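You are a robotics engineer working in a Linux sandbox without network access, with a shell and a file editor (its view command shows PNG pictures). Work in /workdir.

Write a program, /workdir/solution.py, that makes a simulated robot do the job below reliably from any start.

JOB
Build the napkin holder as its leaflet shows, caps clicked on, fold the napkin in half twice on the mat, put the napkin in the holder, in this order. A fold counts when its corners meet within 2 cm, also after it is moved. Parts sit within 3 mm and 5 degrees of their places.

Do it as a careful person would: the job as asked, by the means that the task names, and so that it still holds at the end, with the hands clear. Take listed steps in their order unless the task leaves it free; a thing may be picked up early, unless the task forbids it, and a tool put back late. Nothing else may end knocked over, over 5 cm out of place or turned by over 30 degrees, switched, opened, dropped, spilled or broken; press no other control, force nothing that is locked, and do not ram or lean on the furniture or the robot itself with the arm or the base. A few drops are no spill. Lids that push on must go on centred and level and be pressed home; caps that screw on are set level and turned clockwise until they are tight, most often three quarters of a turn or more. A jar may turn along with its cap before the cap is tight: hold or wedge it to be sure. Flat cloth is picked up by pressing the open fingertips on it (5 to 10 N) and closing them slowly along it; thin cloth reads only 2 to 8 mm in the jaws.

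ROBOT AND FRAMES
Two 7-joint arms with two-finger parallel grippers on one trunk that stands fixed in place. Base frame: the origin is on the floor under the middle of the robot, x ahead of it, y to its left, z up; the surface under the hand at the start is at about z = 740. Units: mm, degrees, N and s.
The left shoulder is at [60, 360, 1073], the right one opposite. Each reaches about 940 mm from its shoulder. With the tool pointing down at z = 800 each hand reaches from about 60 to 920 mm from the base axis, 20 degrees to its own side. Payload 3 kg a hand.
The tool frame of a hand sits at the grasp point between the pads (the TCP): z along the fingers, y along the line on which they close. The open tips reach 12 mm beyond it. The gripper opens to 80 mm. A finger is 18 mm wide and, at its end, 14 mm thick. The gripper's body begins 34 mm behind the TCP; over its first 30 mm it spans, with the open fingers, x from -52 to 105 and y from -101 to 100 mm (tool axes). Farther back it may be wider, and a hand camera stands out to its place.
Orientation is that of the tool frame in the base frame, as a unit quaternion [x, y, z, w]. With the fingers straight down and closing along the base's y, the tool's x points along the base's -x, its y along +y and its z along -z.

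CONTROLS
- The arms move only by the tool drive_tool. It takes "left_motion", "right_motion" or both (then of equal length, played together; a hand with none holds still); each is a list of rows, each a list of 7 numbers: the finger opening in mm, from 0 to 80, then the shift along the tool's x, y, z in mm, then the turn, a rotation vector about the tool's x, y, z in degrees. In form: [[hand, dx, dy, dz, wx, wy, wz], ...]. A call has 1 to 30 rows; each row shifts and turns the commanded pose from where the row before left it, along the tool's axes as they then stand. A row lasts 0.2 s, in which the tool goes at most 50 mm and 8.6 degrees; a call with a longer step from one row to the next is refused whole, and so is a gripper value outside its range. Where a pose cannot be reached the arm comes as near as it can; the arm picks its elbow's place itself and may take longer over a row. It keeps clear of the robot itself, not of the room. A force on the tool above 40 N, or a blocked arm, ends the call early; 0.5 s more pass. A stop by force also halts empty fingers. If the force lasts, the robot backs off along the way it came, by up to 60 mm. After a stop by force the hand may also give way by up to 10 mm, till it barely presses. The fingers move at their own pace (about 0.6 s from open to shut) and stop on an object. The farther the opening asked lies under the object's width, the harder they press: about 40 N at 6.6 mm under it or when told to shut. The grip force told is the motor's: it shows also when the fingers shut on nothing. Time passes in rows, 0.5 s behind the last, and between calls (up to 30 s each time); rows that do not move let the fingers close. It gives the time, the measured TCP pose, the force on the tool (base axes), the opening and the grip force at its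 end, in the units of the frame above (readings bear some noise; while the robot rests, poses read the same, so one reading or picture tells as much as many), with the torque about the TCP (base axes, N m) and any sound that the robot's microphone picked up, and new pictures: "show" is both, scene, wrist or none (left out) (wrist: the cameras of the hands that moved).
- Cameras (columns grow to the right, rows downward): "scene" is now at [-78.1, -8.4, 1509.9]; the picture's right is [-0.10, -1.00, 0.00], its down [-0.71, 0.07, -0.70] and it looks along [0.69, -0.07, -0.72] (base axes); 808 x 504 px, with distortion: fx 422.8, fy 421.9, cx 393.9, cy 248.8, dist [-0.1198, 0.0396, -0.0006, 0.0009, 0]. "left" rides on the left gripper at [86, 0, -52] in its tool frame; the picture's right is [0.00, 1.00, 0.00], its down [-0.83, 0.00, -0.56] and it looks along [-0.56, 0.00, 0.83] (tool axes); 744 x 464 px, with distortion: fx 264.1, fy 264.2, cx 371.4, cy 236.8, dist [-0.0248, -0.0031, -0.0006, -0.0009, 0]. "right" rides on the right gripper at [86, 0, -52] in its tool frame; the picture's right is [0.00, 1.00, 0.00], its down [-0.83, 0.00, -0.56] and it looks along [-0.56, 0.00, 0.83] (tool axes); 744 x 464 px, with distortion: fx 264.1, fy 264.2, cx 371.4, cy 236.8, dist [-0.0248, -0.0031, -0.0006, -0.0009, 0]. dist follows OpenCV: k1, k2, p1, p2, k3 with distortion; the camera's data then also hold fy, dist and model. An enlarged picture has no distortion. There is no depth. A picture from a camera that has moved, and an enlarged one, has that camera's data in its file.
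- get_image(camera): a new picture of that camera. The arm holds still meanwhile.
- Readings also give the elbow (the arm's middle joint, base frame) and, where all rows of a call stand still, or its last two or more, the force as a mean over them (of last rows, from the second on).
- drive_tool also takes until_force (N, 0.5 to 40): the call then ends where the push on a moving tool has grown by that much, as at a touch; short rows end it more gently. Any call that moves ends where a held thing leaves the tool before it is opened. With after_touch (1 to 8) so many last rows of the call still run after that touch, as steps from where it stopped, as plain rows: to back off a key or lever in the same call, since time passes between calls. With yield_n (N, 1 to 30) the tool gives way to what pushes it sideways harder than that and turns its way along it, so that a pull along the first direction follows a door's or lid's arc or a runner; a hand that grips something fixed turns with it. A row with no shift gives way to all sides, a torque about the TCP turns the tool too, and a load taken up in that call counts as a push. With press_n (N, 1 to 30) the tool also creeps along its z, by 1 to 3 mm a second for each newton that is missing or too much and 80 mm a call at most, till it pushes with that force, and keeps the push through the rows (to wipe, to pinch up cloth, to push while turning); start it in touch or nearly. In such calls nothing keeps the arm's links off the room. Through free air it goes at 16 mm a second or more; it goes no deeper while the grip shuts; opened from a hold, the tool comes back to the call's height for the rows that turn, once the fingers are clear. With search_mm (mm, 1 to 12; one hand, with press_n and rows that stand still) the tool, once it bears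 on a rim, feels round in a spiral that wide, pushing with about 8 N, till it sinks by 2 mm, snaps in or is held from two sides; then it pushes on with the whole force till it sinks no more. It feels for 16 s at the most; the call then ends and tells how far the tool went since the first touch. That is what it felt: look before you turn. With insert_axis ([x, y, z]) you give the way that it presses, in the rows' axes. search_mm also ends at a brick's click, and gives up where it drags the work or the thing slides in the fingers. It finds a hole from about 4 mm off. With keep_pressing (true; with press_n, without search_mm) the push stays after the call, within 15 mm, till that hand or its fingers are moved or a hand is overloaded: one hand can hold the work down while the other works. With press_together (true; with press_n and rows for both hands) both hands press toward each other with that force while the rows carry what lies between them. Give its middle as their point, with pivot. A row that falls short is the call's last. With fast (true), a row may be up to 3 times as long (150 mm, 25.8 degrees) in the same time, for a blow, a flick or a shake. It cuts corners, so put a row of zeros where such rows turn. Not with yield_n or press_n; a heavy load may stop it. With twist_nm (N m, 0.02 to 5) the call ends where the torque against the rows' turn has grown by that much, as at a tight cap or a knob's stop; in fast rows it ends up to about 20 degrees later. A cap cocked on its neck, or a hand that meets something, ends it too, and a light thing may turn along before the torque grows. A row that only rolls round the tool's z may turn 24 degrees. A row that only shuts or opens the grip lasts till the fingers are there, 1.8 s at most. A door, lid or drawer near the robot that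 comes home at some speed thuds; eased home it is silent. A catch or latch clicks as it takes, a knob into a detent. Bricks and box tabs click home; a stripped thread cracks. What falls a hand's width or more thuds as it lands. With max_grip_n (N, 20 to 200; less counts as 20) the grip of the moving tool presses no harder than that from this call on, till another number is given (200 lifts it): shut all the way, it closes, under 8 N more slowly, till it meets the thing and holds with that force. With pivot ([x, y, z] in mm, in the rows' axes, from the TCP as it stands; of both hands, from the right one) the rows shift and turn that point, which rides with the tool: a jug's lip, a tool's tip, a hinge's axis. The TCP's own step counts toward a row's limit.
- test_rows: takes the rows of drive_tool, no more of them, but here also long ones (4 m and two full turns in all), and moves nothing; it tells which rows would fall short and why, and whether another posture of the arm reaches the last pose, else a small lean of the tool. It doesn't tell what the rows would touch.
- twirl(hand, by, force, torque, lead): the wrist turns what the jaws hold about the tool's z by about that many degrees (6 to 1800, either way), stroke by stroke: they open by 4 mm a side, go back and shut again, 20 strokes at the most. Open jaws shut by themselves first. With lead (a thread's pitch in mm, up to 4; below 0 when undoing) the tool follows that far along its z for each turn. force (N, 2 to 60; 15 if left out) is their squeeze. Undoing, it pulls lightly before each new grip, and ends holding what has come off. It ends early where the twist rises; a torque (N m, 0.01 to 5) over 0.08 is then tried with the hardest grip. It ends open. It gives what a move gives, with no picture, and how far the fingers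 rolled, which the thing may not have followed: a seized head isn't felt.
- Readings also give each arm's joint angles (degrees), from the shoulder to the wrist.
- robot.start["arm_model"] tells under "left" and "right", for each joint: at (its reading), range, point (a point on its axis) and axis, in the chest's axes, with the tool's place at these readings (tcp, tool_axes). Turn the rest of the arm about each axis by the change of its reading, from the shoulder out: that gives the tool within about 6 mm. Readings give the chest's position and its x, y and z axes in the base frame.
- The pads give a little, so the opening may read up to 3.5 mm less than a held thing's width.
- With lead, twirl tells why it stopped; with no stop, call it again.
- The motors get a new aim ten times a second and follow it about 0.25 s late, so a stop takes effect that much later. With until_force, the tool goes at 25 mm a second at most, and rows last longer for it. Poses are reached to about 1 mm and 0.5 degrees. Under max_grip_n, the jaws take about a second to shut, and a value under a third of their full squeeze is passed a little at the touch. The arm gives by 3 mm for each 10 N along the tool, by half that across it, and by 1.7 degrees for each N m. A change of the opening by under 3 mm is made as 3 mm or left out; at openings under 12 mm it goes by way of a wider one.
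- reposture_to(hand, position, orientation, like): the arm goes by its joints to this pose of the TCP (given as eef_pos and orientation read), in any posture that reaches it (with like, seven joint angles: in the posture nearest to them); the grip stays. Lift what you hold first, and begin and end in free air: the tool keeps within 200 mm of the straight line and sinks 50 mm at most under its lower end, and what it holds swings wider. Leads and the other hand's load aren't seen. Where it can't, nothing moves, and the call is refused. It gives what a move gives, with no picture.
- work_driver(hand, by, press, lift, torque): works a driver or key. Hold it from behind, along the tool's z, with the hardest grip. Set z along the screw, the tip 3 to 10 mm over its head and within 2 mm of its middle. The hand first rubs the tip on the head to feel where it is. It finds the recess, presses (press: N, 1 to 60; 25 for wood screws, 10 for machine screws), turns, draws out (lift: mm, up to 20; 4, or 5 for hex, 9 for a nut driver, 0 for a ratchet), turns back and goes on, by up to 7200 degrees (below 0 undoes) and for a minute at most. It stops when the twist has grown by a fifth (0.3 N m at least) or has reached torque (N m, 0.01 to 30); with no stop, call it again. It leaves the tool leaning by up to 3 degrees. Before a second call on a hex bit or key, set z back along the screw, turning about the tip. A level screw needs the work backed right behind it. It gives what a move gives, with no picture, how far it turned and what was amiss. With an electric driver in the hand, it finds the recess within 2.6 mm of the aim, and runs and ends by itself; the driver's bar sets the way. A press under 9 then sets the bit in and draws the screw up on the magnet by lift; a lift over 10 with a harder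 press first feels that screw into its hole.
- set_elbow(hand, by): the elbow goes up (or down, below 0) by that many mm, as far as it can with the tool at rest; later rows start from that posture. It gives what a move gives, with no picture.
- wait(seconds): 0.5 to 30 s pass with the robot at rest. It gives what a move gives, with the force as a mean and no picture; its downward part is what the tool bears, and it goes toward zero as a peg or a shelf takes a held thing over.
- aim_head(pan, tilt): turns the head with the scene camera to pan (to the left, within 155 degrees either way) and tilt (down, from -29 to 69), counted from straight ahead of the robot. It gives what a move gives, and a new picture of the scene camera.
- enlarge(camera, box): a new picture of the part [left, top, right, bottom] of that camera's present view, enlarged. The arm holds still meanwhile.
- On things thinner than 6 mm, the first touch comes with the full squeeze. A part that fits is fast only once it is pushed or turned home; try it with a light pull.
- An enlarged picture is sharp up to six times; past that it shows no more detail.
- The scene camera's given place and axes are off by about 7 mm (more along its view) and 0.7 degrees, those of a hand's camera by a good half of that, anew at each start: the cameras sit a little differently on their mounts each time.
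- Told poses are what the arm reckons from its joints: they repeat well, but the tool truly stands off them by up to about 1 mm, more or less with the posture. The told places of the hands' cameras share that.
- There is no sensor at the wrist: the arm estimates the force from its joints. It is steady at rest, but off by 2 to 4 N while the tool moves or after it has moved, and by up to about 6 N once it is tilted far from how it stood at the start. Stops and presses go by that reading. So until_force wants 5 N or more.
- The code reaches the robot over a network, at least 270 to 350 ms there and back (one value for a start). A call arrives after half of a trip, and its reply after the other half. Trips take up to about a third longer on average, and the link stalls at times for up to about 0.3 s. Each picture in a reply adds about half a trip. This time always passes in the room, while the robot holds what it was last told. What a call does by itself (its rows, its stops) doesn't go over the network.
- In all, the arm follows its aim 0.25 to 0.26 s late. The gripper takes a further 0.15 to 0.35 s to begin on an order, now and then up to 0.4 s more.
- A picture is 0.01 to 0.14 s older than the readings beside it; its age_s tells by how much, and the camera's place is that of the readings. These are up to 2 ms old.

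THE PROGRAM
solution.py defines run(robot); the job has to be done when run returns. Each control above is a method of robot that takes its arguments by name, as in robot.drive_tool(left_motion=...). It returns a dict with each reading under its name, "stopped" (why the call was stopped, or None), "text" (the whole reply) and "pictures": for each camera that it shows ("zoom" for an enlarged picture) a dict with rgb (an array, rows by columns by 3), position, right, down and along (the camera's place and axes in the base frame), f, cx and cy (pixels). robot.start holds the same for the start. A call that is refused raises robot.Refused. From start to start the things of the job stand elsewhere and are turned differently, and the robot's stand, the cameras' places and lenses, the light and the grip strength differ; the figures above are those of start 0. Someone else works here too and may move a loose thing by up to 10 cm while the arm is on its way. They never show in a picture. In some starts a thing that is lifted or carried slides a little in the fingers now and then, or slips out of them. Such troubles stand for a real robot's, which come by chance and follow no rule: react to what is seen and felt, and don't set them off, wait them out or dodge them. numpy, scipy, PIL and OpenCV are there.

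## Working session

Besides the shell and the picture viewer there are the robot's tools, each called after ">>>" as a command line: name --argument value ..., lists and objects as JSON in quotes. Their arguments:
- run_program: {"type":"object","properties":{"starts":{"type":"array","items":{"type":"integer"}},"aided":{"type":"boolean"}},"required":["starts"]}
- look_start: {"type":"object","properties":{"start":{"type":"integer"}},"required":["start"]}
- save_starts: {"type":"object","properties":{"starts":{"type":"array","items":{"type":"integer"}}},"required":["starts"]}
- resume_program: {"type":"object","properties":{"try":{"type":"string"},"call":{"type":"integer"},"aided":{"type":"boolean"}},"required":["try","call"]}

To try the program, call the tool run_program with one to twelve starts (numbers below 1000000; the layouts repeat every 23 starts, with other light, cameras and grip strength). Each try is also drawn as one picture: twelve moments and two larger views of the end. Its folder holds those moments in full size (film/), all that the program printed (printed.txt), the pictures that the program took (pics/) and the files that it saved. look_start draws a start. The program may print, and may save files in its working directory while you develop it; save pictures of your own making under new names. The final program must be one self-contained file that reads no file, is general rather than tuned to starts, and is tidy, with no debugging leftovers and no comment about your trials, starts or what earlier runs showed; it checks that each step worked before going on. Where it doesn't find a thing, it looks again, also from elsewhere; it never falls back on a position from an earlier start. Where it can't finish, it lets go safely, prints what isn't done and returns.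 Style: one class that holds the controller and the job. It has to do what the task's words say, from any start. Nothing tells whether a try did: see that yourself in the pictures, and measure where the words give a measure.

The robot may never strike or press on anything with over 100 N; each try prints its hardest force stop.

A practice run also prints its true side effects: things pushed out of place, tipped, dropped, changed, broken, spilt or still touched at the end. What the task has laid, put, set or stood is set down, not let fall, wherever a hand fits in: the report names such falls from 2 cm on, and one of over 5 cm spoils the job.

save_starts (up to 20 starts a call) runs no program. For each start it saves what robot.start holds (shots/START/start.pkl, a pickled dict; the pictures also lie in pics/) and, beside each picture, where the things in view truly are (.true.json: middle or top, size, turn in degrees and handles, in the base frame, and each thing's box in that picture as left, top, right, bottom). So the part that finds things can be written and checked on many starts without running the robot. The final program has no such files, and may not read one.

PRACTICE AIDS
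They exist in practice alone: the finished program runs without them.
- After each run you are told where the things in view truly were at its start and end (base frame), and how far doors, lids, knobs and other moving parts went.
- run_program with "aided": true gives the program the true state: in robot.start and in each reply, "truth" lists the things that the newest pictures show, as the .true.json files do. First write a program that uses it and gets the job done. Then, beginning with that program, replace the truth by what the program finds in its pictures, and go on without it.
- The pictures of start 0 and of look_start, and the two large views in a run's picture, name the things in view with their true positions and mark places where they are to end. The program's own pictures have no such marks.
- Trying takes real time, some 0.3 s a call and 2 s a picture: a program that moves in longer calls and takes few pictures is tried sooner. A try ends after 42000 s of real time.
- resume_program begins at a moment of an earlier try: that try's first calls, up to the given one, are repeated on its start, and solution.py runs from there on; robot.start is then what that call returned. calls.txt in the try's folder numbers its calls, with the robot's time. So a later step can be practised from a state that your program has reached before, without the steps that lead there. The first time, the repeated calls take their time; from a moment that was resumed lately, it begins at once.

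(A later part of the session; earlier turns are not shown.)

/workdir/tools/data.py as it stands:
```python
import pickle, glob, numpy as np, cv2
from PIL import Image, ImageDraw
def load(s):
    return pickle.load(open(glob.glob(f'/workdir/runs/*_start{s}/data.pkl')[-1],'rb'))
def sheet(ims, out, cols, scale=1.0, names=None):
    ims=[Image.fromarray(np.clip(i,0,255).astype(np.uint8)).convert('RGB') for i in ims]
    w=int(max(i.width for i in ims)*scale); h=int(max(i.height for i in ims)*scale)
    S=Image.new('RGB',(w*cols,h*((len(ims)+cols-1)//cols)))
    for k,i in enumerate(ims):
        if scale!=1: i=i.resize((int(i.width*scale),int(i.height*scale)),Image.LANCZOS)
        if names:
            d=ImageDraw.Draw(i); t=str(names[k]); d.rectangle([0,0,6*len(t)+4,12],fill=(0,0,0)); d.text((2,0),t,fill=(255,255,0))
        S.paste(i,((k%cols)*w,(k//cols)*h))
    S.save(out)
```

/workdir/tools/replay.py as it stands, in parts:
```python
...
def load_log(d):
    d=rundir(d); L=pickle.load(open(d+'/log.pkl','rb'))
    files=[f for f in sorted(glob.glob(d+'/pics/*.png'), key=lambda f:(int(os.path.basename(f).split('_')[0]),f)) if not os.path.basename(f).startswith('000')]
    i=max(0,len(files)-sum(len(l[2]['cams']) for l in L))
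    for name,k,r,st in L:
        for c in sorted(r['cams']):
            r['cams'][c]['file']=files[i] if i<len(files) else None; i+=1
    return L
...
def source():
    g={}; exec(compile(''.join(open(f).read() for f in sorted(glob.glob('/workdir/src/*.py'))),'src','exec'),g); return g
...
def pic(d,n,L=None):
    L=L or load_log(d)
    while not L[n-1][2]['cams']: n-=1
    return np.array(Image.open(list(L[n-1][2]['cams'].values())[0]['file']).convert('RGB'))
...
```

```bash
cd /workdir && cat src/32_build.py src/28_arm.py
```

```text
    # ------------------------------------------------------------ building the holder

    def plan_panel(self, colour, sides):
        """The hand, panel, grasp and seat that leave the most room."""
        options = []
        for panel in (pose for name, pose in self.loose_panels if name == colour):
            obstacles = self.obstacles(but=panel)
            for hand, lean in itertools.product(HANDS, (0, 12, -12)):
                grasp = tool((-19, 0, 32), 0, lean)

                def cost(pose):
                    effort = strain(hand, pose @ grasp)
                    return effort + crowding(pose @ grasp, 16, obstacles) / 10 if effort < np.inf else effort
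                ends = [frame((0, 0, 0), spin(yaw)) for yaw in (0, 180)]
                source = min((panel @ end for end in ends), key=cost)
                side, seat = min(((side, slot_frame(side) @ end) for side in sides for end in ends),
                                 key=lambda pair: cost(self.holder @ pair[1]))
                total = cost(source) + cost(self.holder @ seat) + abs(lean) / 2
                options.append((total, hand, source, grasp, side, seat))
        total, *best = min(options, key=lambda option: option[0])
        if total == np.inf:
            raise Trouble(f'no {colour} panel can be brought to its slot')
        return best

    def slot_in(self, hand, held, locate_held, seat):
        """Rolls the panel so that one bottom edge leads, slides that edge into both slots, rights the panel and
        lowers it. The loose holder gives way to the panel and so lines up with it."""
        inward = np.sign(apply(inverse(self.holder @ seat), shoulder(hand))[1])
        edge = frame((0, inward * PANEL_THICK / 2, 0))

        def entering(along, aside, depth, roll):
            lead = frame((along, inward * aside, POST_TOP - FLOOR - depth), turn((-inward * roll, 0, 0)))
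            return seat @ lead @ inverse(edge)

        above = entering(0, 0.8, -9, 15)
        held, holder = self.line_up(hand, held, panel_box, locate_held, above)
        self.settle(hand, holder @ above @ inverse(held), 0.7)
        stages = [(0, 0.8, -2, 15), (0, 0.8, 2.2, 15), (3, 0.8, 2.6, 15), (3, 0.8, 2.6, 15), (-3, 0.8, 3, 15), (-3, 0.8, 3, 15),
                  (-1.5, 3, 3.6, 15), (-1.5, 5, 4.2, 15), (-1.5, 5, 4.5, 10), (-1.5, 4.5, 7, 4), (-1.5, 4.5, 12, 0)]
        self.move({hand: [holder @ entering(*stage) @ inverse(held) for stage in stages]}, step=1.5, tolerance=10)
        home = (holder @ seat @ inverse(held))[2, 3]
        self.drive({hand: [raised(self.pose(hand), home - 1.5)]}, step=4, until_force=10)
        if self.pose(hand)[2, 3] > home + 2:
            raise Misfit("the panel doesn't go into its slots")

    def regrip_panel(self, hand, grasp, seat):
        """Stands the held panel on the holder's floor, which levels it, and takes it anew."""
        yaw = yaw_of(self.holder @ seat)
        yaw = min((yaw - 25, yaw + 25), key=lambda y: strain(hand, frame(at(self.holder[:3, 3], TABLE), spin(y)) @ grasp))
        panel = self.set_down(hand, inverse(grasp), yaw, 11)
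        self.loosen(hand, 14)
        self.move({hand: [panel @ grasp]}, step=3)
        view = self.look(hand)
        panel, support = track(dict(view, covered=view['body']), panel_outline(whole=True), panel, (10, 2, 0.5, 1))
        if support > 0.8:
            self.move({hand: [levelled(panel, TABLE + FLOOR) @ grasp]}, step=3, tolerance=1.5)
        held = inverse(self.pose(hand)) @ levelled(panel, TABLE + FLOOR)
        self.take(hand, (3, 8))
        return held

    def fit_panel(self, colour, sides):
        def locate(view, pose):
            pose, support = track(view, panel_outline(), pose, (6, 4, 0.5, 1.5))
            if support < 0.8 or panel_colour(view, pose) != colour:
                raise Trouble(f"the {colour} panel isn't where it was")
            return levelled(pose, TABLE + RACK_FLOOR)

        def locate_held(view, pose):
            pose, support = track(dict(view, covered=view['body']), panel_outline(whole=True), pose, (1.2, 0.8, 1, 0.4), tilt=0.4)
            if support < 0.8:
                raise Misfit(f'the {colour} panel has shifted in the fingers')
            return pose

        self.find_panel(colour)
        hand, source, grasp, side, seat = self.plan_panel(colour, sides)
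        held = self.pick(hand, source, locate, grasp, 18, (3, 8))
        for _ in range(5):
            try:
                self.slot_in(hand, held, locate_held, seat)
                break
            except Misfit:
                held = self.regrip_panel(hand, grasp, seat)
        else:
            self.set_down(hand, held, yaw_of(self.holder @ seat) + 25, 8)
            self.let_go(hand, 20)
            raise Trouble(f"the {colour} panel doesn't go into its slots")
        self.let_go(hand, 20)
        self.seated.add(side)

    def plan_cap(self):
        """The hand, cap, grasp and seat to go on with, chosen so that the other caps find a place too."""
        corners = sorted(set(range(4)) - self.capped)
        styles = list(itertools.product(HANDS, (0, 12, -12, 22, -22)))

        def best_way(hand, lean, place, obstacles):
            grasp = tool((0, 0, 14.3 + abs(lean) / 9), 0, lean)
            poses = [frame(place, spin(yaw)) for yaw in range(-180, 180, 15)]
            efforts = sorted((strain(hand, pose @ grasp) + abs(twist(hand, pose @ grasp) - 45) / 200, k) for k, pose in enumerate(poses))
            best = (np.inf, poses[0], grasp)
            for effort, k in efforts:
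                if effort < best[0]:
                    best = min(best, (effort + crowding(poses[k] @ grasp, 34, obstacles), poses[k], grasp), key=lambda way: way[0])
            return best

        picks, places = {}, {}
        for index, cap in enumerate(self.loose_caps):
            obstacles = self.obstacles(but=cap)
            picks.update({(index, style): best_way(*style, cap[:3, 3], obstacles) for style in styles})
        leaflet = self.obstacles()
        leaflet = leaflet[leaflet[:, 2] > TABLE + PEG_TOP + 1]
        for corner, style in itertools.product(corners, styles):
            places[corner, style] = best_way(*style, (self.holder @ cap_frame(corner))[:3, 3], leaflet)

        def pairing(index, corner):
            cost, style = min((picks[index, s][0] + places[corner, s][0] + abs(s[1]) / 4, s) for s in styles)
            return min(cost, 1000), index, corner, style
        count = min(len(corners), len(self.loose_caps))
        plans = [[pairing(*pair) for pair in zip(indices, order)] for indices in itertools.combinations(range(len(self.loose_caps)), count)
                 for order in itertools.permutations(corners, count)]
        cost, index, corner, style = min(min(plans, key=lambda steps: sum(step[0] for step in steps)), default=(1000,) * 4)
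        if cost >= 1000:
            raise Trouble('no cap can be brought to a post')
        _, source, grasp = picks[index, style]
        return style[0], source, grasp, corner, inverse(self.holder) @ places[corner, style][1]

    def fit_cap(self):
        def locate(view, pose):
            caps = self.caps_in(view, pose[:2, 3], 30)
            if not caps:
                raise Trouble("the cap isn't where it was")
            return frame(min((cap[:3, 3] for cap in caps), key=lambda place: norm(place - pose[:3, 3])), pose[:3, :3])

        def locate_held(view, pose):
            return pose

        self.see_caps()
        hand, source, grasp, corner, seat = self.plan_cap()
        held = self.pick(hand, source, locate, grasp, 34, (17, 24))
        held[1, 3] = 0
        try:
            clicked = self.set_on_peg(hand, held, locate_held, seat)
        except Misfit:
            self.set_down(hand, held, yaw_of(self.holder @ seat), 6)
            self.let_go(hand, 34)
            raise
        self.let_go(hand, 34)
        self.capped.add(corner)
        if not clicked:
            self.click_on(hand, corner)

    def set_on_peg(self, hand, held, locate_held, seat):
        """Lowers the held cap over the peg with a light push. Returns whether it clicked already."""
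        for offset in (0, 1.5, -1.5, 0, 3, -3):
            above = seat @ frame((offset, 0, 13))
            held, holder = self.line_up(hand, held, cap_box, locate_held, above)
            self.settle(hand, holder @ above @ inverse(held), 0.7)
            home = (holder @ seat @ inverse(held))[2, 3]
            reply = self.drive({hand: [raised(self.pose(hand), home - 1.5)]}, step=1.5, until_force=7)
            if self.pose(hand)[2, 3] < home + 3.5:
                return 'snap' in str(reply.get('heard'))
            self.rise([hand], 850)
        raise Misfit("the cap doesn't go over its peg")

    def click_on(self, hand, corner):
        """Presses on the cap's top with the shut fingertips till it clicks."""
        for force in (28, 33):
            top = apply(self.holder @ cap_frame(corner), (0, 0, CAP_HIGH))
            touching = leaning(hand, top, yaw_and_lean(self.pose(hand))[0]) @ frame((0, 0, -12))
            self.grip[hand] = 0.0
            self.travel({hand: shifted(touching, (0, 0, 30))})
            if self.track_holder(self.look(hand)) is None or norm(apply(self.holder @ cap_frame(corner), (0, 0, CAP_HIGH)) - top) > 4:
                self.measure_holder(hand)
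                continue
            push = unit(touching[:3, 2] + (0, 0, -1))
            self.move({hand: [shifted(touching, (0, 0, 8))]}, step=8)
            reply = self.drive({hand: [touching, shifted(touching, push * (0.3 * force + 3))]}, step=1.2, until_force=force)
            self.rise([hand], 850)
            if 'snap' in str(reply.get('heard')):
                return
        raise Trouble("the cap doesn't click on")

    def persist(self, step, done, tries):
        """Repeats a step till it is done."""
        while not done():
            try:
                step()
            except Trouble as trouble:
                print(f'{trouble}')
                tries -= 1
                if not tries:
                    raise
                self.rise(HANDS, TRAVEL)

    def build(self):
        for colour, sides in (('blue', {1, 3}), ('white', {0, 2})):
            self.persist(lambda: self.fit_panel(colour, sides - self.seated), lambda: sides <= self.seated, 3)
        self.persist(self.fit_cap, lambda: len(self.capped) == 4, 3)


# ---------------------------------------------------------------- the arms

def shoulder(hand):
    return vec(60, 360 * SIDE[hand], 1073)


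def stretch(hand, pose):
    """The distance from the shoulder to the wrist joint with the tool at this pose."""
    fingers = pose[:3, 2]
    back = shoulder(hand) - pose[:3, 3] + 207 * fingers
    return norm(back - 88 * unit(back - (back @ fingers) * fingers))


def twist(hand, pose):
    """How far the wrist's last joint is from the middle of its range at this pose."""
    return wrap(SIDE[hand] * (yaw_and_lean(pose)[0] - bearing(pose[:3, 3] - shoulder(hand))) + 45)


def strain(hand, pose):
    """A cost that grows as the arm nears its limits."""
    length, turned = stretch(hand, pose), abs(twist(hand, pose))
    if length > MOST_STRETCH or turned > MOST_TWIST:
        return np.inf
    return (max(0, length - 660) / 12) ** 2 + (max(0, turned - 100) / 20) ** 2 + length / 500


def within_reach(hand, pose):
    """The pose, drawn in toward the shoulder as far as needed."""
    while stretch(hand, pose) > MOST_STRETCH - 15:
        pose = shifted(pose, 5 * unit(at(shoulder(hand) - pose[:3, 3], 0)))
    return pose


def leaning(hand, point, yaw):
    """The tool at this point and yaw, leaning no more than the arm needs to reach it."""
    toward = bearing(point - shoulder(hand))
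    return next((pose for pose in (tool(point, yaw, lean, toward) for lean in range(30))
                 if stretch(hand, pose) < MOST_STRETCH - 8), tool(point, yaw, 30, toward))


def way_point(hand, pose):
    """A pose as seven numbers that can be blended: position, yaw within the wrist's range, lean."""
    yaw = bearing(pose[:3, 3] - shoulder(hand)) + SIDE[hand] * (twist(hand, pose) - 45)
    return np.r_[pose[:3, 3], yaw, yaw_and_lean(pose)[1]]


def motion_rows(points, opening):
    """The rows of drive_tool that lead through these way points."""
    poses = [frame(p[:3], turn(p[4:]) @ spin(p[3]) @ DOWN) for p in points]
    steps = [inverse(a) @ b for a, b in zip(poses, poses[1:])]
    return [np.r_[opening, step[:3, 3], rotvec_of(step[:3, :3])].tolist() for step in steps]


def misfit(one, other):
    """Distance and angle between two poses."""
    step = inverse(one) @ other
    return norm(step[:3, 3]), norm(rotvec_of(step[:3, :3]))


def surface_points(boxes):
    points = [np.zeros((0, 3))]
    for middle, half in boxes:
        axes = [np.linspace(-h, h, 2 + int(h / 4)) for h in half]
        grid = np.stack(np.meshgrid(*axes), -1).reshape(-1, 3)
        points.append(apply(middle, grid[(np.abs(grid) > half - 1e-6).any(1)]))
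    return np.concatenate(points)


@functools.lru_cache(maxsize=None)
def room_around_hand(opening):
    """The distance to the hand on a 4 mm grid in the tool's frame, and where that grid begins."""
    grid = np.stack(np.mgrid[-80:133:4, -128:129:4, -260:41:4], -1)
    return distance_to_boxes(hand_boxes(opening), grid.reshape(-1, 3)).reshape(grid.shape[:3]), grid[0, 0, 0]


def crowding(pose, opening, obstacles):
    """A cost that grows as the hand at this pose nears the obstacles."""
    distances, origin = room_around_hand(opening)
    room = ndimage.map_coordinates(distances, ((apply(inverse(pose), obstacles) - origin) / 4).T, order=1, cval=99).min(initial=99)
    return np.inf if room < 2 else (max(0, 14 - room) / 3) ** 2


def cheapest(options, extra_cost, enough=12):
    """Of (cost, option) pairs, the one that costs least with its extra cost. That is only worked out
    where it can matter, and only till there are enough workable options."""
    best = (np.inf, None)
    for cost, option in sorted(options, key=lambda pair: pair[0]):
        if cost >= best[0] or not enough:
            break
        cost += extra_cost(option)
        enough -= cost < np.inf
        best = min(best, (cost, option), key=lambda pair: pair[0])
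    return best


def hand_pair(grip, half, height, ahead=0.0):
    """The tools on either side of a frame on the table, with their cameras outward; one that leans stands higher."""
    poses = {hand: leaning(hand, apply(grip, (ahead, SIDE[hand] * half, height)), yaw_of(grip) - 90 * SIDE[hand]) for hand in HANDS}
    return {hand: shifted(pose, (0, 0, 0.4 * norm(yaw_and_lean(pose)[1]) * (height < 50))) for hand, pose in poses.items()}


def pair_distance(grip, half, ahead=0.0):
    """How far from its shoulder the farther hand of such a pair is."""
    return max(norm((apply(grip, (ahead, SIDE[hand] * half, 0)) - shoulder(hand))[:2]) for hand in HANDS)


def pair_cost(poses, opening, obstacles):
    return sum(crowding(pose, opening, obstacles) + strain(hand, pose) / 10 + (norm(yaw_and_lean(pose)[1]) / 12) ** 2
               for hand, pose in poses.items())
```

```bash
cd /workdir && cat dev/spy.py dev/nap.py dev/m3.py dev/x1.py dev/x2.py dev.sh mk.sh; cat tools/naps.py tools/napv.py tools/shots.py tools/sum.py; ls runs | tail -20
```

```text
# ---- development spy
import sys as _sys, pickle as _pickle, traceback as _tb, time as _time
np.set_printoptions(precision=2, suppress=True, linewidth=220)
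_LOG = []; _JOB = []; _TXT = open('spy.txt', 'w')
def note(*a): print('#%d' % len(_LOG), *a, file=_TXT, flush=True)
class Spy:
    def __init__(s, r): s._r = r; s.start = r.start; s.Refused = r.Refused; s.truth = r.start.get('truth')
    def __getattr__(s, name):
        def f(**k):
            r = getattr(s._r, name)(**k)
            st = [fr.name for fr in _tb.extract_stack()[:-1] if fr.name not in ('call', '<genexpr>', '<lambda>', 'run', '<module>', 'persist')]
            d = {a: b for a, b in r.items() if a != 'pictures'}
            d['cams'] = {c: {a: b for a, b in p.items() if a != 'rgb'} for c, p in (r.get('pictures') or {}).items()}
            d['state'] = _pickle.dumps({a: b for a, b in vars(_JOB[0]).items() if a not in ('robot', 'reading', 'dev') and not callable(b)})
            _LOG.append((name, k, d, st[-4:]))
            if r.get('truth'): s.truth = r['truth']
            hs = [h for h in HANDS if h + '_motion' in k or k.get('camera') == h]
            o = ' '.join('%s=%s' % (a, b) for a, b in k.items() if 'motion' not in a and a != 'insert_axis')
            note('>'.join([x for x in st if x not in ('drive', 'move', 'look', 'hold_still')][-2:]), o, *['%s %s w%.1f F%s' % (h[0], r[h + '_eef_pos'], r[h + '_width'], np.round(r[h + '_contact_force']).astype(int).tolist()) for h in hs if h + '_eef_pos' in r], *(['STOP', r['stopped']] if r.get('stopped') else []), *(['HEARD', r['heard']] if r.get('heard') else []))
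            return r
        return f
_track = track
def track(view, outline, pose, spans, tilt=0.0):
    P, sup = _track(view, outline, pose, spans, tilt)
    caller = _sys._getframe(1).f_code.co_name
    if caller not in ('caps_in', 'see_panels'):
        e = inverse(pose) @ P; note('   track', caller, 'sup %.2f' % sup, 'step', np.r_[e[:3, 3], rotvec_of(e[:3, :3])])
    return P, sup
_Trouble_init = Trouble.__init__
def _ti(self, *a): Exception.__init__(self, *a); note('   TROUBLE', *a)
Trouble.__init__ = _ti
def run(robot):
    job = NapkinJob(Spy(robot)); _pickle.dump({a: b for a, b in robot.start.items() if a != 'pictures'}, open('start.pkl', 'wb'))
    _JOB.append(job)
    try:
        (main if 'main' in globals() else NapkinJob.run)(job)
    except Exception:
        print(_tb.format_exc()[-900:])
    _pickle.dump(_LOG, open('log.pkl', 'wb'))
    print('calls', len(_LOG), 'time %.0f' % job.reading['time'])
def restore(job, run, call):
    L = _pickle.load(open('/workdir/runs/%s/log.pkl' % run, 'rb')); vars(job).update(_pickle.loads(L[call - 1][2]['state']))
def things(job, name): return [t for t in job.robot.truth if t['name'] == name and 'centre' in t]
def nap_truth(job, tag, rel=False):
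    t = things(job, 'napkin')
    if not t: return note('  NAP', tag, 'unseen')
    t = t[0]; C = np.array(t['own_corners'])
    D = [norm(C[i] - C[j]) for i, j in ((0, 1), (1, 2), (2, 3), (3, 0), (0, 2), (1, 3))]
    if rel:
        l, r = job.pose('left')[:3, 3], job.pose('right')[:3, 3]
        C = apply(inverse(frame(at((l + r) / 2, TABLE), spin(bearing(l - r) - 90))), C)
        tag += ' h%d w%.1f/%.1f' % (l[2] - TABLE, job.width('left'), job.width('right'))
    note('  NAP', tag, ' '.join('%d,%d,%d' % tuple(np.round(c)) for c in C), 'top', int(t['top_z'] - TABLE), 'D', np.round(D).astype(int))
    return C
def peek(job, tag):
    job.call('get_image', camera='scene'); return nap_truth(job, tag, True)
def watch(job):
    see = job.see_napkin
    def see_napkin():
        s = see(); note('  SEEN straight %.2f' % s, 'sides', [round(norm(b - a)) for a, b in sides_of(job.napkin)]); nap_truth(job, 'see%d' % job.folds); return s
    job.see_napkin = see_napkin
    obstacles = job.obstacles
    def obs(but=None):
        keep = job.seated, job.capped; job.seated = job.capped = {0, 1, 2, 3}
        r = obstacles(but); job.seated, job.capped = keep; return r
    job.obstacles = obs
def hands_frame(job):
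    l, r = job.pose('left')[:3, 3], job.pose('right')[:3, 3]
    return frame(at((l + r) / 2, TABLE), spin(bearing(l - r) - 90)), norm(l - r) / 2
def both(job, grip, half, path, step=15, **k):
    return job.drive({h: [hand_pair(grip, half, z, a)[h] for a, z in path] for h in HANDS}, step=step, **k)
def shot(job, h='right', box=(172, 150, 572, 430)): job.call('enlarge', camera=h, box=list(box))
def peeks(job):
    pinch, mp = job.pinch_up, job.move_pair
    def pinch_up(*a): pinch(*a); peek(job, 'pinched')
    def move_pair(st, half, **k):
        mp(st, half, **k)
        tag = {(1, 15): 'hang', (4, 12): 'laid', (2, 8): 'swept'}.get((len(st), k.get('step')))
        if tag: shot(job); peek(job, tag)
    job.pinch_up, job.move_pair = pinch_up, move_pair
def main(job):
    watch(job); peeks(job)
    for hand in HANDS: job.measure_holder(hand)
    job.fold(); job.fold(); job.stow()
    job.park('right'); next(job.views('left', job.holder[:3, 3])); C = nap_truth(job, 'end'); note('  NAP in holder', np.abs(apply(inverse(job.holder), things(job, 'napkin')[0]['corners'])[:, :2]).max())
def main(job):
    restore(job, '026_start73', 56); job.grip = dict.fromkeys(HANDS, 80.0)
    grip, half = hands_frame(job); peek(job, 'before')
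    def close(gs):
        rows = [[g] + [0] * 6 for g in gs]; job.call('drive_tool', left_motion=rows, right_motion=rows, press_n=8)
        for h in HANDS: job.call('enlarge', camera=h, box=[150, 160, 594, 440])
        peek(job, 'close')
    close([80] * 6 + list(range(76, 55, -4))); close(list(range(52, 31, -4))); close(list(range(28, 11, -4))); close([8, 4, 0, 0, 0])
    job.grip = dict.fromkeys(HANDS, 0.0)
    for z in (50, 110, 200):
        both(job, grip, half, [(0, z)]); job.hold_still(HANDS, 3)
        for h in HANDS: job.call('enlarge', camera=h, box=[150, 160, 594, 440])
        peek(job, 'lift')
    job.call('wait', seconds=10); peek(job, 'waited')
def main(job):
    restore(job, '026_start73', 56); job.grip = dict.fromkeys(HANDS, 0.0)
    grip, half = hands_frame(job); H = 143
    P = {'A': [(145, 155), (90, 90), (25, 35), (0, 20)],
         'B': [(230, H + 10), (150, H - 20), (90, 90), (25, 35), (0, 20)],
         'C': [(190, H + 8), (130, H - 15), (85, 85), (25, 35), (0, 20)],
         'D': [(160, H + 8), (115, H - 12), (80, 85), (20, 35), (0, 20)],
         'E': [(190, H + 8), (130, H - 30), (60, 60), (0, 20)]}
    for way in (1, -1):
        g = frame((430 if way > 0 else 620, 235, TABLE), grip[:3, :3])
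        for step in (10, 25):
            for name, path in P.items():
                both(job, g, half, [(way * path[0][0], 200), (way * path[0][0], path[0][1])], step=20); job.hold_still(HANDS, 3)
                both(job, g, half, [(way * a, z) for a, z in path[1:]], step=step); peek(job, '%s way %d step %d' % (name, way, step))
                both(job, g, half, [(way * 60, 110), (way * 110, 200)], step=20)
        peek(job, 'hang')
#!/bin/bash
cd /workdir; cat src/*.py dev/spy.py "$@" > solution.py; python -m py_compile solution.py
#!/bin/bash
cat "$@" > /workdir/solution.py
"""Compact account of the napkin stages."""
import sys,re,numpy as np
from replay import rundir
for s in sys.argv[1:]:
    out=[]; stage=0
    for l in open(rundir(s)+'/spy.txt'):
        m=re.match(r'#(\d+) +NAP (\w+)(.*) top (\d+) D \[(.*)\]',l)
        if 'TROUBLE' in l or ('STOP' in l and 'as much as' not in l): out.append('!'+l.strip()[:110])
        if 'in holder' in l: out.append('ext%.0f'%float(l.split()[-1]))
        if not m: continue
        n,tag,rest,top,D=m.groups(); D=list(map(int,D.split())); w=re.search(r'w([\d./]+)',rest); C=np.array([list(map(int,c.split(','))) for c in re.findall(r'-?\d+,-?\d+,-?\d+',rest)])
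        if tag=='pinched': stage+=1; out.append('\n   #%s P%d w%s'%(n,stage,w.group(1))); continue
        err=max(D) if max(D)<200 or stage>1 else sorted(D)[1]
        if tag=='hang': h=int(re.search(r' h(\d+)',rest).group(1)); out.append('w%s H%s'%(w.group(1),','.join(str(h-c) for c in C[:,2])))
        elif tag in('laid',): out.append('laid %d (%s)'%(err,','.join(str(abs(c)) for c in C[:,0])))
        elif stage: out.append('%s %d t%s'%(tag,err,top))
    print(s,' '.join(out))
"""napv.py run:call ... -> crops around the napkin"""
from replay import *
g=source(); ims=[]; names=[]
for a in sys.argv[1:]:
    s,ns=a.split(':'); L=load_log(s)
    for n in map(int,ns.split(',')):
        im=pic(s,n,L); p=list(L[n-1][2]['cams'].values())[0]; t=[t for t in L[n-1][2]['truth'] if t['name']=='napkin'][0]
        U=g['project'](dict(p,camera=g['camera_pose'](p)),np.array(t['corners'],float)); c=(U.max(0)+U.min(0))/2; r=(U.max(0)-U.min(0)).max()/2+14
        M=np.array([[200/r,0,200-c[0]*200/r],[0,200/r,150-c[1]*200/r]])
        ims.append(cv2.warpAffine(im,M,(400,300),flags=cv2.INTER_CUBIC)); names.append(f'{s[-8:]}:{n}')
sheet(ims,'/workdir/v/a.png',min(len(ims),3) if len(ims)!=4 else 2,1,names)
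from replay import *
s=sys.argv[1]; cols=int(sys.argv[2]); skip=int(sys.argv[3]) if len(sys.argv)>3 else 0; w=int(sys.argv[4]) if len(sys.argv)>4 else 240
L=load_log(s); ns=[i+1 for i,l in enumerate(L) if l[0]=='enlarge']
ims=[pic(s,n,L) for n in ns]; ims=[cv2.resize(i,(w,int(w*i.shape[0]/i.shape[1])),interpolation=cv2.INTER_AREA) for i in ims]
sheet([ims[0]*0]*skip+ims,'/workdir/v/a.png',cols,1,['']*skip+ns)
"""Short account of runs: troubles, stops, sounds, weak tracks."""
import sys, re
from replay import rundir
for s in sys.argv[1:]:
    L=open(rundir(s)+'/spy.txt').read().split('\n'); print('==',s,rundir(s)[-16:])
    for l in L:
        m=re.search(r'sup (\d\.\d+)',l)
        if 'TROUBLE' in l or 'NOTE' in l or ('STOP' in l and 'as much as was asked' not in l) or ('HEARD' in l and 'snap' not in l) or (m and float(m.group(1))<0.8):
            print('  ',l.replace('; the commanded pose is now the measured one','').replace('stopped in ','')[:230])
025_start68
025_start69
025_start70
025_start71
025_start72
026_start68
026_start73
026_start81
027_start73
028_start73
029_start73
030_start73
031_start68
031_start69
031_start70
031_start71
031_start74
031_start81
031_start83
031_start89
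```

```bash
cd /workdir/tools && python naps.py 031_start68 031_start69 031_start70 031_start71 031_start74 031_start81 031_start83 031_start89; grep -h "pinch_up.*STOP" ../runs/031_start*/spy.txt | cut -c1-420
```

```text
#66 pinch_up>pinch_up press_n=8 l [523.0, 345.1, 754.2] w4.3 F[-1, -1, 0] r [522.8, 212.7, 755.1] w4.7 F[0, -2, 0] STOP stopped in row 24 (left hand): the held thing left the tool; the commanded pose is now the measured one
#108 pinch_up>pinch_up press_n=8 l [535.1, 342.9, 754.9] w19.8 F[-2, 0, 3] r [548.1, 202.6, 755.7] w19.1 F[-1, -2, 0] STOP stopped in row 20 (right hand): the held thing left the tool; the commanded pose is now the measured one
#90 pinch_up>pinch_up press_n=8 l [661.2, 152.5, 756.1] w11.7 F[-1, 0, 0] r [666.7, 18.5, 756.5] w13.3 F[0, 0, 2] STOP stopped in row 22 (left hand): the held thing left the tool; the commanded pose is now the measured one
#73 pinch_up>pinch_up press_n=8 l [489.1, 354.2, 753.5] w4.5 F[0, -1, 3] r [512.0, 223.8, 754.2] w5.0 F[3, 0, 3] STOP stopped in row 24 (left hand): the held thing left the tool; the commanded pose is now the measured oneTraceback (most recent call last):
  File "/workdir/tools/naps.py", line 6, in <module>
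    for l in open(rundir(s)+'/spy.txt'):
                  ~~~~~~^^^
  File "/workdir/tools/replay.py", line 7, in rundir
    s=str(s); return s if '/' in s else sorted(glob.glob(f'/workdir/runs/*_start{s}'))[-1]
                                        ~~~~~~~~~~~~~~~~~~~~~~~~~~~~~~~~~~~~~~~~~~~~~~^^^^
IndexError: list index out of range
```

```bash
cd /workdir && sed -n '/^#5[0-9]/,/^#7[0-9]/p' runs/031_start69/spy.txt | cut -c1-220; cat tools/replay.py | head -40
```

```text
#50 hover_over_napkin>travel  l [659.9, 245.9, 850.2] w20.2 F[2, 1, -2] r [618.7, 2.3, 849.1] w20.4 F[1, -1, -1]
#51 drag>hover_over_napkin camera=left
#52 drag>hover_over_napkin camera=right
#53 fold>drag  l [659.6, 247.7, 757.4] w20.2 F[1, 1, -1] r [615.2, 4.0, 757.2] w20.4 F[1, 0, 1]
#54 fold>drag press_n=4 l [659.8, 247.5, 753.6] w20.2 F[0, 1, 4] r [615.4, 3.9, 754.2] w20.4 F[1, -1, 3]
#55 fold>drag press_n=4 l [763.0, 159.3, 753.6] w20.2 F[0, 2, 3] r [530.4, 74.4, 754.3] w20.4 F[1, -1, 1]
#56 drag>rise  l [763.5, 161.0, 856.7] w20.2 F[1, 1, -2] r [530.6, 75.4, 858.2] w20.4 F[-1, 0, -2]
#57 park>travel  r [379.9, -599.9, 1081.4] w20.4 F[0, 0, -1]
#58 views>travel  l [533.9, 114.6, 1071.0] w20.2 F[0, 0, 0]
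#59 see_napkin>views camera=left
#59   SEEN straight 0.99 sides [169, 335, 166, 329]
#59   NAP see1 820,100,741 505,-19,741 507,-21,741 815,95,742 top 13 D [337   3 329   7 336 330]
#60 hover_over_napkin>travel  l [611.5, 176.9, 850.2] w80.1 F[0, 0, -1] r [658.0, 52.1, 851.1] w79.8 F[0, 0, 0]
#61 fold>hover_over_napkin camera=left
#62 fold>hover_over_napkin camera=right
#63 pinch_up>pinch_up  l [610.7, 176.6, 755.3] w80.1 F[0, 0, 0] r [656.9, 51.0, 755.6] w79.8 F[0, 0, 0]
#64 pinch_up>pinch_up press_n=8 l [612.2, 176.0, 753.6] w3.1 F[0, 0, 8] r [657.6, 51.8, 754.4] w3.1 F[-2, -1, 9]
#65 pinch_up>peek camera=scene
#65   NAP pinched h13 w3.1/3.1 140,-75,1 -130,-80,1 -129,-83,1 128,-81,2 top 33 D [270   3 257  13 269 258]
#66 move_pair>move_pair  l [611.5, 176.9, 985.5] w3.1 F[2, -3, -3] r [658.3, 50.8, 985.0] w3.1 F[0, 2, -1]
#67 move_pair>move_pair  l [743.5, 91.0, 989.9] w3.1 F[0, 0, 0] r [743.6, -43.4, 989.6] w3.1 F[0, 1, 0]
#68 move_pair>move_pair  l [743.2, 90.3, 896.0] w3.1 F[1, 0, -2] r [743.0, -42.4, 895.6] w3.1 F[0, -2, 0]
#69 move_pair>shot camera=right box=[172, 150, 572, 430]
#70 move_pair>peek camera=scene
"""Replays a logged run through the present src; stops at call `upto`. Use: job, g = replay(dir, upto)"""
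import sys, glob, pickle, os, numpy as np, cv2
sys.path.insert(0,'/workdir/tools')
from data import sheet
from PIL import Image
def rundir(s):
    s=str(s); return s if '/' in s else sorted(glob.glob(f'/workdir/runs/*_start{s}'))[-1]
def load_log(d):
    d=rundir(d); L=pickle.load(open(d+'/log.pkl','rb'))
    files=[f for f in sorted(glob.glob(d+'/pics/*.png'), key=lambda f:(int(os.path.basename(f).split('_')[0]),f)) if not os.path.basename(f).startswith('000')]
    i=max(0,len(files)-sum(len(l[2]['cams']) for l in L))
    for name,k,r,st in L:
        for c in sorted(r['cams']):
            r['cams'][c]['file']=files[i] if i<len(files) else None; i+=1
    return L
class Done(BaseException): pass
class Fake:
    class Refused(Exception): pass
    def __init__(s,d,upto):
        s.L=load_log(d); s.i=0; s.upto=upto or len(s.L); s.start=pickle.load(open(rundir(d)+'/start.pkl','rb'))
    def __getattr__(s,name):
        def f(**k):
            if s.i>=s.upto: s.next=(name,k); raise Done()
            n,kk,r,st=s.L[s.i]
            if n!=name: print('diverged at',s.i+1,n,name); raise Done()
            s.i+=1; r=dict(r); r['pictures']={c:dict(p,rgb=np.array(Image.open(p['file']).convert('RGB'))) for c,p in r['cams'].items()}
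            return r
        return f
def source():
    g={}; exec(compile(''.join(open(f).read() for f in sorted(glob.glob('/workdir/src/*.py'))),'src','exec'),g); return g
def replay(d,upto=None,g=None):
    g=g or source(); job=g['NapkinJob'](Fake(d,upto)); look=job.look; job.seen=[]
    def keep(c): v=look(c); job.seen=job.seen[-3:]+[v]; return v
    job.look=keep
    try: job.run()
    except Done: pass
    return job,g
def pic(d,n,L=None):
    L=L or load_log(d)
    while not L[n-1][2]['cams']: n-=1
```

```bash
cd /workdir/tools && python naps.py 68 69 70 71 74 81 83 89 | cut -c1-260; grep -h "NAP" ../runs/031_start69/spy.txt | cut -c1-160 | tail -14
```

```text
68 
   #32 P1 w2.2/2.2 w2.2/2.2 H165,157,158,164 laid 7 (148,150,151,150) swept 7 t14 see1 7 t14 see1 7 t12 !#66 pinch_up>pinch_up press_n=8 l [523.0, 345.1, 754.2] w4.3 F[-1, -1, 0] r [522.8, 212.7, 755.1] w4.7 F[0, -2 
   #67 P2 w4.3/4.7 w2.9/2.9 H154,141,138,130 laid 54 (160,130,123,131) swept 52 t19 see2 52 t19 see2 52 t19 see2 52 t19 see2 52 t19 !#108 pinch_up>pinch_up press_n=8 l [535.1, 342.9, 754.9] w19.8 F[-2, 0, 3] r [548.1, 202.6, 755.7] w19.1 F[-1, 
   #109 P3 w19.8/19.1 w4.7/4.7 H142,110,110,108 laid 43 (131,97,98,96) swept 46 t39 end 46 t39 ext94
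69 
   #32 P1 w2.2/2.5 w2.2/2.5 H164,165,165,164 laid 7 (148,149,152,151) swept 7 t14 see1 7 t14 see1 7 t13 
   #65 P2 w3.1/3.1 w3.1/3.1 H155,148,146,143 laid 29 (146,129,123,131) swept 29 t18 see2 29 t18 
   #88 P3 w3.1/12.9 w2.8/12.9 H130,111,107,109 laid 30 (120,99,96,99) swept 33 t33 end 33 t33 ext112
70 
   #31 P1 w2.0/2.2 w2.0/2.0 H166,153,151,165 laid 7 (148,149,151,149) swept 7 t4 see1 7 t4 see1 6 t4 
   #67 P2 w2.9/3.1 w2.9/2.9 H150,134,136,125 laid 28 (151,130,125,130) swept 28 t20 see2 28 t20 see2 28 t20 
   #98 P3 w3.1/3.8 w3.1/3.8 H129,126,114,105 laid 25 (114,111,97,94) swept 26 t33 end 26 t33 ext96
71 
   #20 P1 w2.1/2.3 w2.1/2.3 H164,164,164,163 laid 9 (151,151,146,145) swept 9 t14 see1 9 t14 see1 9 t12 
   #54 P2 w2.6/2.6 w2.6/2.6 H145,146,153,153 laid 45 (112,134,149,140) swept 45 t32 see2 45 t32 see2 45 t32 see2 45 t32 see2 45 t32 !#90 pinch_up>pinch_up press_n=8 l [661.2, 152.5, 756.1] w11.7 F[-1, 0, 0] r [666.7, 18.5, 756.5] w13.3 F[0, 0, 
   #91 P3 w11.7/13.3 w3.9/2.9 H113,130,148,141 !#100    TROUBLE a hand fell short of its goal
74 
   #20 P1 w2.0/2.3 w2.0/2.3 H164,161,162,163 laid 24 (148,132,149,150) swept 24 t12 see1 24 t12 see1 25 t11 
   #53 P2 w3.0/3.3 w3.0/3.3 H155,137,147,142 laid 28 (148,134,134,122) swept 29 t22 see2 29 t22 see2 29 t22 see2 29 t22 see2 29 t22 
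   #90 P3 w3.3/3.3 w3.0/3.3 H157,143,127,157 laid 54 (164,134,118,145) !#103    TROUBLE a hand fell short of its goal
81 
   #30 P1 w2.2/2.2 w2.2/2.2 H164,165,164,164 laid 7 (151,152,146,148) swept 7 t11 see1 7 t11 see1 6 t10 
   #63 P2 w3.6/2.9 w3.6/2.9 H146,148,148,144 laid 12 (125,135,133,126) swept 12 t23 see2 12 t23 see2 12 t23 see2 12 t23 see2 12 t23 
   #101 P3 w7.6/3.6 w7.2/3.2 H131,130,129,124 laid 22 (100,115,110,98) swept 20 t66 end 46 t347 ext376
83 
   #31 P1 w2.2/2.2 w2.2/2.2 H166,165,164,165 laid 6 (148,150,151,150) swept 6 t14 see1 6 t14 see1 6 t13 
   #64 P2 w3.5/3.2 w3.2/3.2 H154,145,145,141 laid 51 (163,130,125,131) swept 51 t18 see2 51 t18 see2 51 t18 see2 51 t18 see2 51 t18 
   #107 P3 w4.5/14.4 !#111    TROUBLE a hand fell short of its goal
89 
   #41 P1 w2.1/2.1 w2.1/2.1 H164,157,156,165 laid 6 (146,148,150,149) swept 7 t13 see1 7 t13 see1 8 t11 !#73 pinch_up>pinch_up press_n=8 l [489.1, 354.2, 753.5] w4.5 F[0, -1, 3] r [512.0, 223.8, 754.2] w5.0 F[3, 0,  
   #74 P2 w4.5/5.0 w2.9/3.0 H153,140,138,130 laid 28 (148,127,123,127) swept 30 t21 see2 30 t21 see2 30 t21 see2 30 t21 see2 30 t21 
   #113 P3 w3.5/7.5 w3.4/7.2 H128,111,112,104 laid 27 (120,101,94,98) swept 26 t44 end 26 t40 ext85
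#45   NAP swept h44 w26.3/26.3 188,170,1 189,-169,1 191,-167,1 191,164,2 top 14 D [339   3 331   7 338 332]
#49   NAP see1 740,268,741 682,-66,741 685,-65,741 742,261,742 top 14 D [339   3 331   7 338 332]
#59   NAP see1 820,100,741 505,-19,741 507,-21,741 815,95,742 top 13 D [337   3 329   7 336 330]
#65   NAP pinched h13 w3.1/3.1 140,-75,1 -130,-80,1 -129,-83,1 128,-81,2 top 33 D [270   3 257  13 269 258]
#70   NAP hang h156 w3.1/3.1 -2,-66,1 -18,-81,8 -19,-85,10 9,-82,13 top 175 D [23  5 28 23 27 27]
#74   NAP laid h20 w3.1/3.1 146,-71,3 129,-85,1 123,-87,1 131,-79,3 top 40 D [23  6 11 17 29  7]
#78   NAP swept h44 w26.0/26.3 197,-72,3 179,-86,1 173,-88,1 177,-82,3 top 18 D [23  6  7 22 29  5]
#82   NAP see2 700,-48,743 682,-62,741 676,-64,741 680,-58,743 top 18 D [23  6  7 22 29  5]
#88   NAP pinched h14 w3.1/12.9 120,-79,3 101,-91,1 96,-93,1 99,-85,3 top 34 D [22  5  9 21 28  7]
#93   NAP hang h159 w2.8/12.9 23,-75,29 15,-96,48 8,-101,52 19,-83,50 top 178 D [29  9 20 23 37 13]
#97   NAP laid h27 w2.8/12.9 120,-81,18 99,-97,12 96,-98,11 99,-87,17 top 48 D [26  3 13 22 30 11]
#101   NAP swept h52 w25.8/25.8 134,-94,12 110,-111,10 107,-111,9 108,-99,11 top 33 D [30  3 12 27 33 12]
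#105   NAP end 632,-318,752 607,-335,750 604,-335,749 605,-323,751 top 33 D [30  3 12 27 33 12]
#105   NAP in holder 111.73773886865976
```

```bash
cd /workdir && for s in 68 69 70 71 74 81 83 89; do echo "== $s"; grep -h "NAP pinched\|NAP hang\|NAP laid" runs/031_start$s/spy.txt | sed -n 4,6p | cut -c1-110; done; grep -h "NAP" runs/027_start73/spy.txt | cut -c1-120
```

```text
== 68
#67   NAP pinched h14 w4.3/4.7 144,-77,1 -132,-83,1 -131,-85,1 131,-79,2 top 34 D [276   2 262  13 275 263]
#72   NAP hang h155 w2.9/2.9 20,-38,1 3,-70,14 -3,-89,17 31,-77,25 top 176 D [39 20 36 48 59 31]
#76   NAP laid h22 w2.9/3.2 160,-43,10 130,-76,1 123,-81,1 131,-77,2 top 41 D [45  9  9 45 54  2]
== 69
#65   NAP pinched h13 w3.1/3.1 140,-75,1 -130,-80,1 -129,-83,1 128,-81,2 top 33 D [270   3 257  13 269 258]
#70   NAP hang h156 w3.1/3.1 -2,-66,1 -18,-81,8 -19,-85,10 9,-82,13 top 175 D [23  5 28 23 27 27]
#74   NAP laid h20 w3.1/3.1 146,-71,3 129,-85,1 123,-87,1 131,-79,3 top 40 D [23  6 11 17 29  7]
== 70
#67   NAP pinched h13 w2.9/3.1 139,-80,1 -130,-83,1 -127,-85,1 128,-81,2 top 34 D [269   3 256  11 267 258]
#73   NAP hang h155 w2.9/2.9 26,-70,5 -8,-81,21 -19,-88,19 47,-76,30 top 176 D [39 13 68 33 50 56]
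#77   NAP laid h19 w2.9/3.1 151,-72,1 130,-80,1 125,-82,1 130,-82,2 top 38 D [23  5  5 23 28  2]
== 71
#54   NAP pinched h14 w2.6/2.6 133,84,2 -131,82,1 -132,80,1 130,78,1 top 34 D [264   2 261   7 265 261]
#59   NAP hang h154 w2.6/2.6 11,83,9 -7,79,8 -3,62,1 6,60,1 top 175 D [18 19  9 25 26 24]
#63   NAP laid h20 w2.6/2.6 -112,91,1 -134,83,1 -149,67,2 -140,66,1 top 41 D [24 22  9 38 45 18]
== 74
#53   NAP pinched h13 w3.0/3.3 140,-79,1 -114,-65,1 -129,-83,1 129,-82,2 top 33 D [254  23 258  12 269 243]
#58   NAP hang h156 w3.0/3.3 18,-72,1 13,-58,19 -2,-80,9 28,-80,14 top 174 D [23 28 30 18 23 27]
#62   NAP laid h19 w3.3/3.3 -148,-71,1 -134,-84,1 -134,-84,3 -122,-81,1 top 39 D [19  2 13 28 19 12]
== 81
#63   NAP pinched h14 w3.6/2.9 132,87,2 -131,87,1 -131,83,1 127,83,1 top 33 D [263   4 258   7 263 257]
#68   NAP hang h155 w3.6/2.9 6,85,9 -2,82,7 2,82,7 3,75,11 top 173 D [ 9  4  8 11  5  9]
#72   NAP laid h20 w3.6/2.9 -125,86,1 -135,86,3 -133,85,2 -126,78,1 top 39 D [10  2 10  8  8 12]
== 83
#64   NAP pinched h13 w3.5/3.2 134,-82,1 -133,-80,1 -131,-82,1 127,-83,2 top 35 D [267   2 258   7 265 259]
#69   NAP hang h155 w3.2/3.2 3,-49,1 -19,-82,10 -19,-82,10 10,-83,14 top 174 D [40  1 29 37 41 29]
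#74   NAP laid h19 w3.5/3.2 163,-52,6 130,-84,1 125,-86,1 131,-82,1 top 39 D [47  5  7 44 51  2]
== 89
#74   NAP pinched h13 w4.5/5.0 147,-77,1 -133,-83,1 -131,-85,1 128,-83,1 top 34 D [280   2 259  21 279 261]
#79   NAP hang h154 w2.9/3.0 12,-63,1 1,-82,14 -1,-88,16 20,-80,24 top 176 D [26  7 24 29 32 22]
#83   NAP laid h21 w2.9/3.2 148,-69,1 127,-80,1 123,-83,1 127,-82,2 top 42 D [23  5  4 25 28  2]
#1   NAP before h16 w79.5/79.9 169,-80,1 -169,-81,1 -166,-84,1 163,-84,1 top 11 D [338   4 329   7 335 332]
#5   NAP close h14 w55.8/55.4 156,-81,1 -157,-82,1 -154,-84,1 151,-85,1 top 25 D [313   4 305   6 310 308]
#9   NAP close h14 w31.4/31.4 145,-81,1 -144,-81,1 -142,-84,1 139,-85,1 top 31 D [289   4 281   7 287 283]
#13   NAP close h14 w11.9/12.2 135,-81,1 -133,-83,1 -130,-86,1 130,-84,1 top 34 D [268   4 260   6 265 263]
#17   NAP close h14 w3.0/3.6 133,-80,1 -130,-80,1 -127,-84,1 127,-83,1 top 34 D [263   5 254   7 260 257]
#22   NAP lift h46 w3.0/3.6 125,-80,1 -120,-84,1 -120,-86,2 119,-84,1 top 67 D [245   2 239   7 245 239]
#27   NAP lift h110 w3.0/3.6 68,-82,1 -68,-84,1 -68,-86,2 62,-85,1 top 130 D [136   2 130   7 136 130]
#32   NAP lift h199 w3.0/3.6 6,-83,52 -8,-85,58 -18,-86,56 13,-84,58 top 220 D [15 10 31  9 24 21]
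#34   NAP waited h199 w3.0/3.6 6,-83,52 -8,-85,58 -18,-86,56 13,-84,58 top 220 D [15 10 31  9 24 21]
```

```bash
cd /workdir/tools && python - <<'E'
from replay import *
g=source()
for s,n in ((68,66),(69,64),(70,66),(71,53),(74,52),(81,62),(83,63),(89,73)):
    L=load_log('/workdir/runs/031_start%d'%s)
    for i in (n-2,n-1):
        r=L[i][2]
        o=''
        for h in ('left','right'):
            R=g['Rotation'].from_quat(r[h+'_orientation']).as_matrix()
            o+=' %s ytilt %.2f xtilt %.2f M %s'%(h[0],np.degrees(R[2,1]),np.degrees(R[2,0]),r[h+'_moment'])
        print(s,i+1,L[i][3][-1],o)
E
```

```text
68 65 drive  l ytilt -0.08 xtilt 0.08 M [-0.03, -0.05, -0.06] r ytilt -0.08 xtilt -0.24 M [-0.02, 0.09, 0.04]
68 66 pinch_up  l ytilt 0.00 xtilt -0.16 M [-0.04, 0.02, -0.14] r ytilt -0.16 xtilt -0.32 M [0.11, -0.01, 0.0]
69 63 drive  l ytilt -0.07 xtilt 0.09 M [0.01, 0.02, 0.07] r ytilt -0.09 xtilt -0.07 M [0.19, 0.09, -0.01]
69 64 pinch_up  l ytilt 0.32 xtilt -0.06 M [0.07, 0.08, -0.01] r ytilt -0.13 xtilt 0.19 M [0.13, 0.1, 0.04]
70 65 drive  l ytilt -0.09 xtilt -0.07 M [0.04, -0.08, 0.13] r ytilt -0.07 xtilt 0.09 M [-0.18, -0.22, -0.07]
70 66 pinch_up  l ytilt 0.14 xtilt -0.60 M [0.05, 0.01, -0.04] r ytilt -0.57 xtilt 0.02 M [-0.15, -0.02, 0.12]
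71 52 drive  l ytilt 0.00 xtilt 0.00 M [-0.01, 0.04, 0.02] r ytilt -0.26 xtilt -0.22 M [-0.11, 0.1, 0.08]
71 53 pinch_up  l ytilt 0.29 xtilt -0.35 M [0.08, -0.04, -0.15] r ytilt -0.51 xtilt -0.28 M [-0.01, 0.07, 0.04]
74 51 drive  l ytilt 0.12 xtilt 0.23 M [0.08, 0.07, -0.01] r ytilt -0.09 xtilt -0.07 M [-0.17, -0.06, 0.13]
74 52 pinch_up  l ytilt 0.17 xtilt -0.44 M [-0.18, -0.19, -0.12] r ytilt -0.22 xtilt 0.12 M [-0.25, 0.01, -0.14]
81 61 drive  l ytilt -0.41 xtilt -0.01 M [-0.06, -0.22, -0.15] r ytilt -0.09 xtilt -0.07 M [-0.05, -0.36, -0.25]
81 62 pinch_up  l ytilt 0.10 xtilt -0.35 M [-0.17, -0.17, -0.01] r ytilt -0.51 xtilt -0.08 M [0.02, -0.2, -0.16]
83 62 drive  l ytilt -0.07 xtilt 0.09 M [-0.05, -0.03, 0.03] r ytilt -0.06 xtilt 0.25 M [0.14, -0.07, -0.01]
83 63 pinch_up  l ytilt 0.15 xtilt -0.18 M [0.15, -0.06, -0.13] r ytilt -0.23 xtilt 0.10 M [0.19, 0.08, -0.29]
89 72 drive  l ytilt 0.01 xtilt 0.16 M [0.07, -0.19, 0.34] r ytilt 0.24 xtilt -0.10 M [-0.06, 0.07, -0.04]
89 73 pinch_up  l ytilt 0.15 xtilt -0.18 M [-0.11, -0.03, 0.29] r ytilt 0.15 xtilt -0.18 M [-0.03, 0.27, -0.1]
```

```bash
cd /workdir/tools && python - <<'E'
from replay import *
ims=[];names=[]
for s,n in ((68,71),(69,69),(70,72),(83,68),(89,78),(81,67)):
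    d='/workdir/runs/031_start%d'%s; L=load_log(d)
    print(s,L[n-1][0]); im=pic(d,n,L); ims.append(cv2.resize(im,(480,int(480*im.shape[0]/im.shape[1])),interpolation=cv2.INTER_AREA)); names.append(s)
sheet(ims,'/workdir/v/a.png',3,1,names)
E
python naps.py /workdir/runs/026_start73 | cut -c1-300
```

```text
68 enlarge
69 enlarge
70 enlarge
83 enlarge
89 enlarge
81 enlarge
/workdir/runs/026_start73 
```

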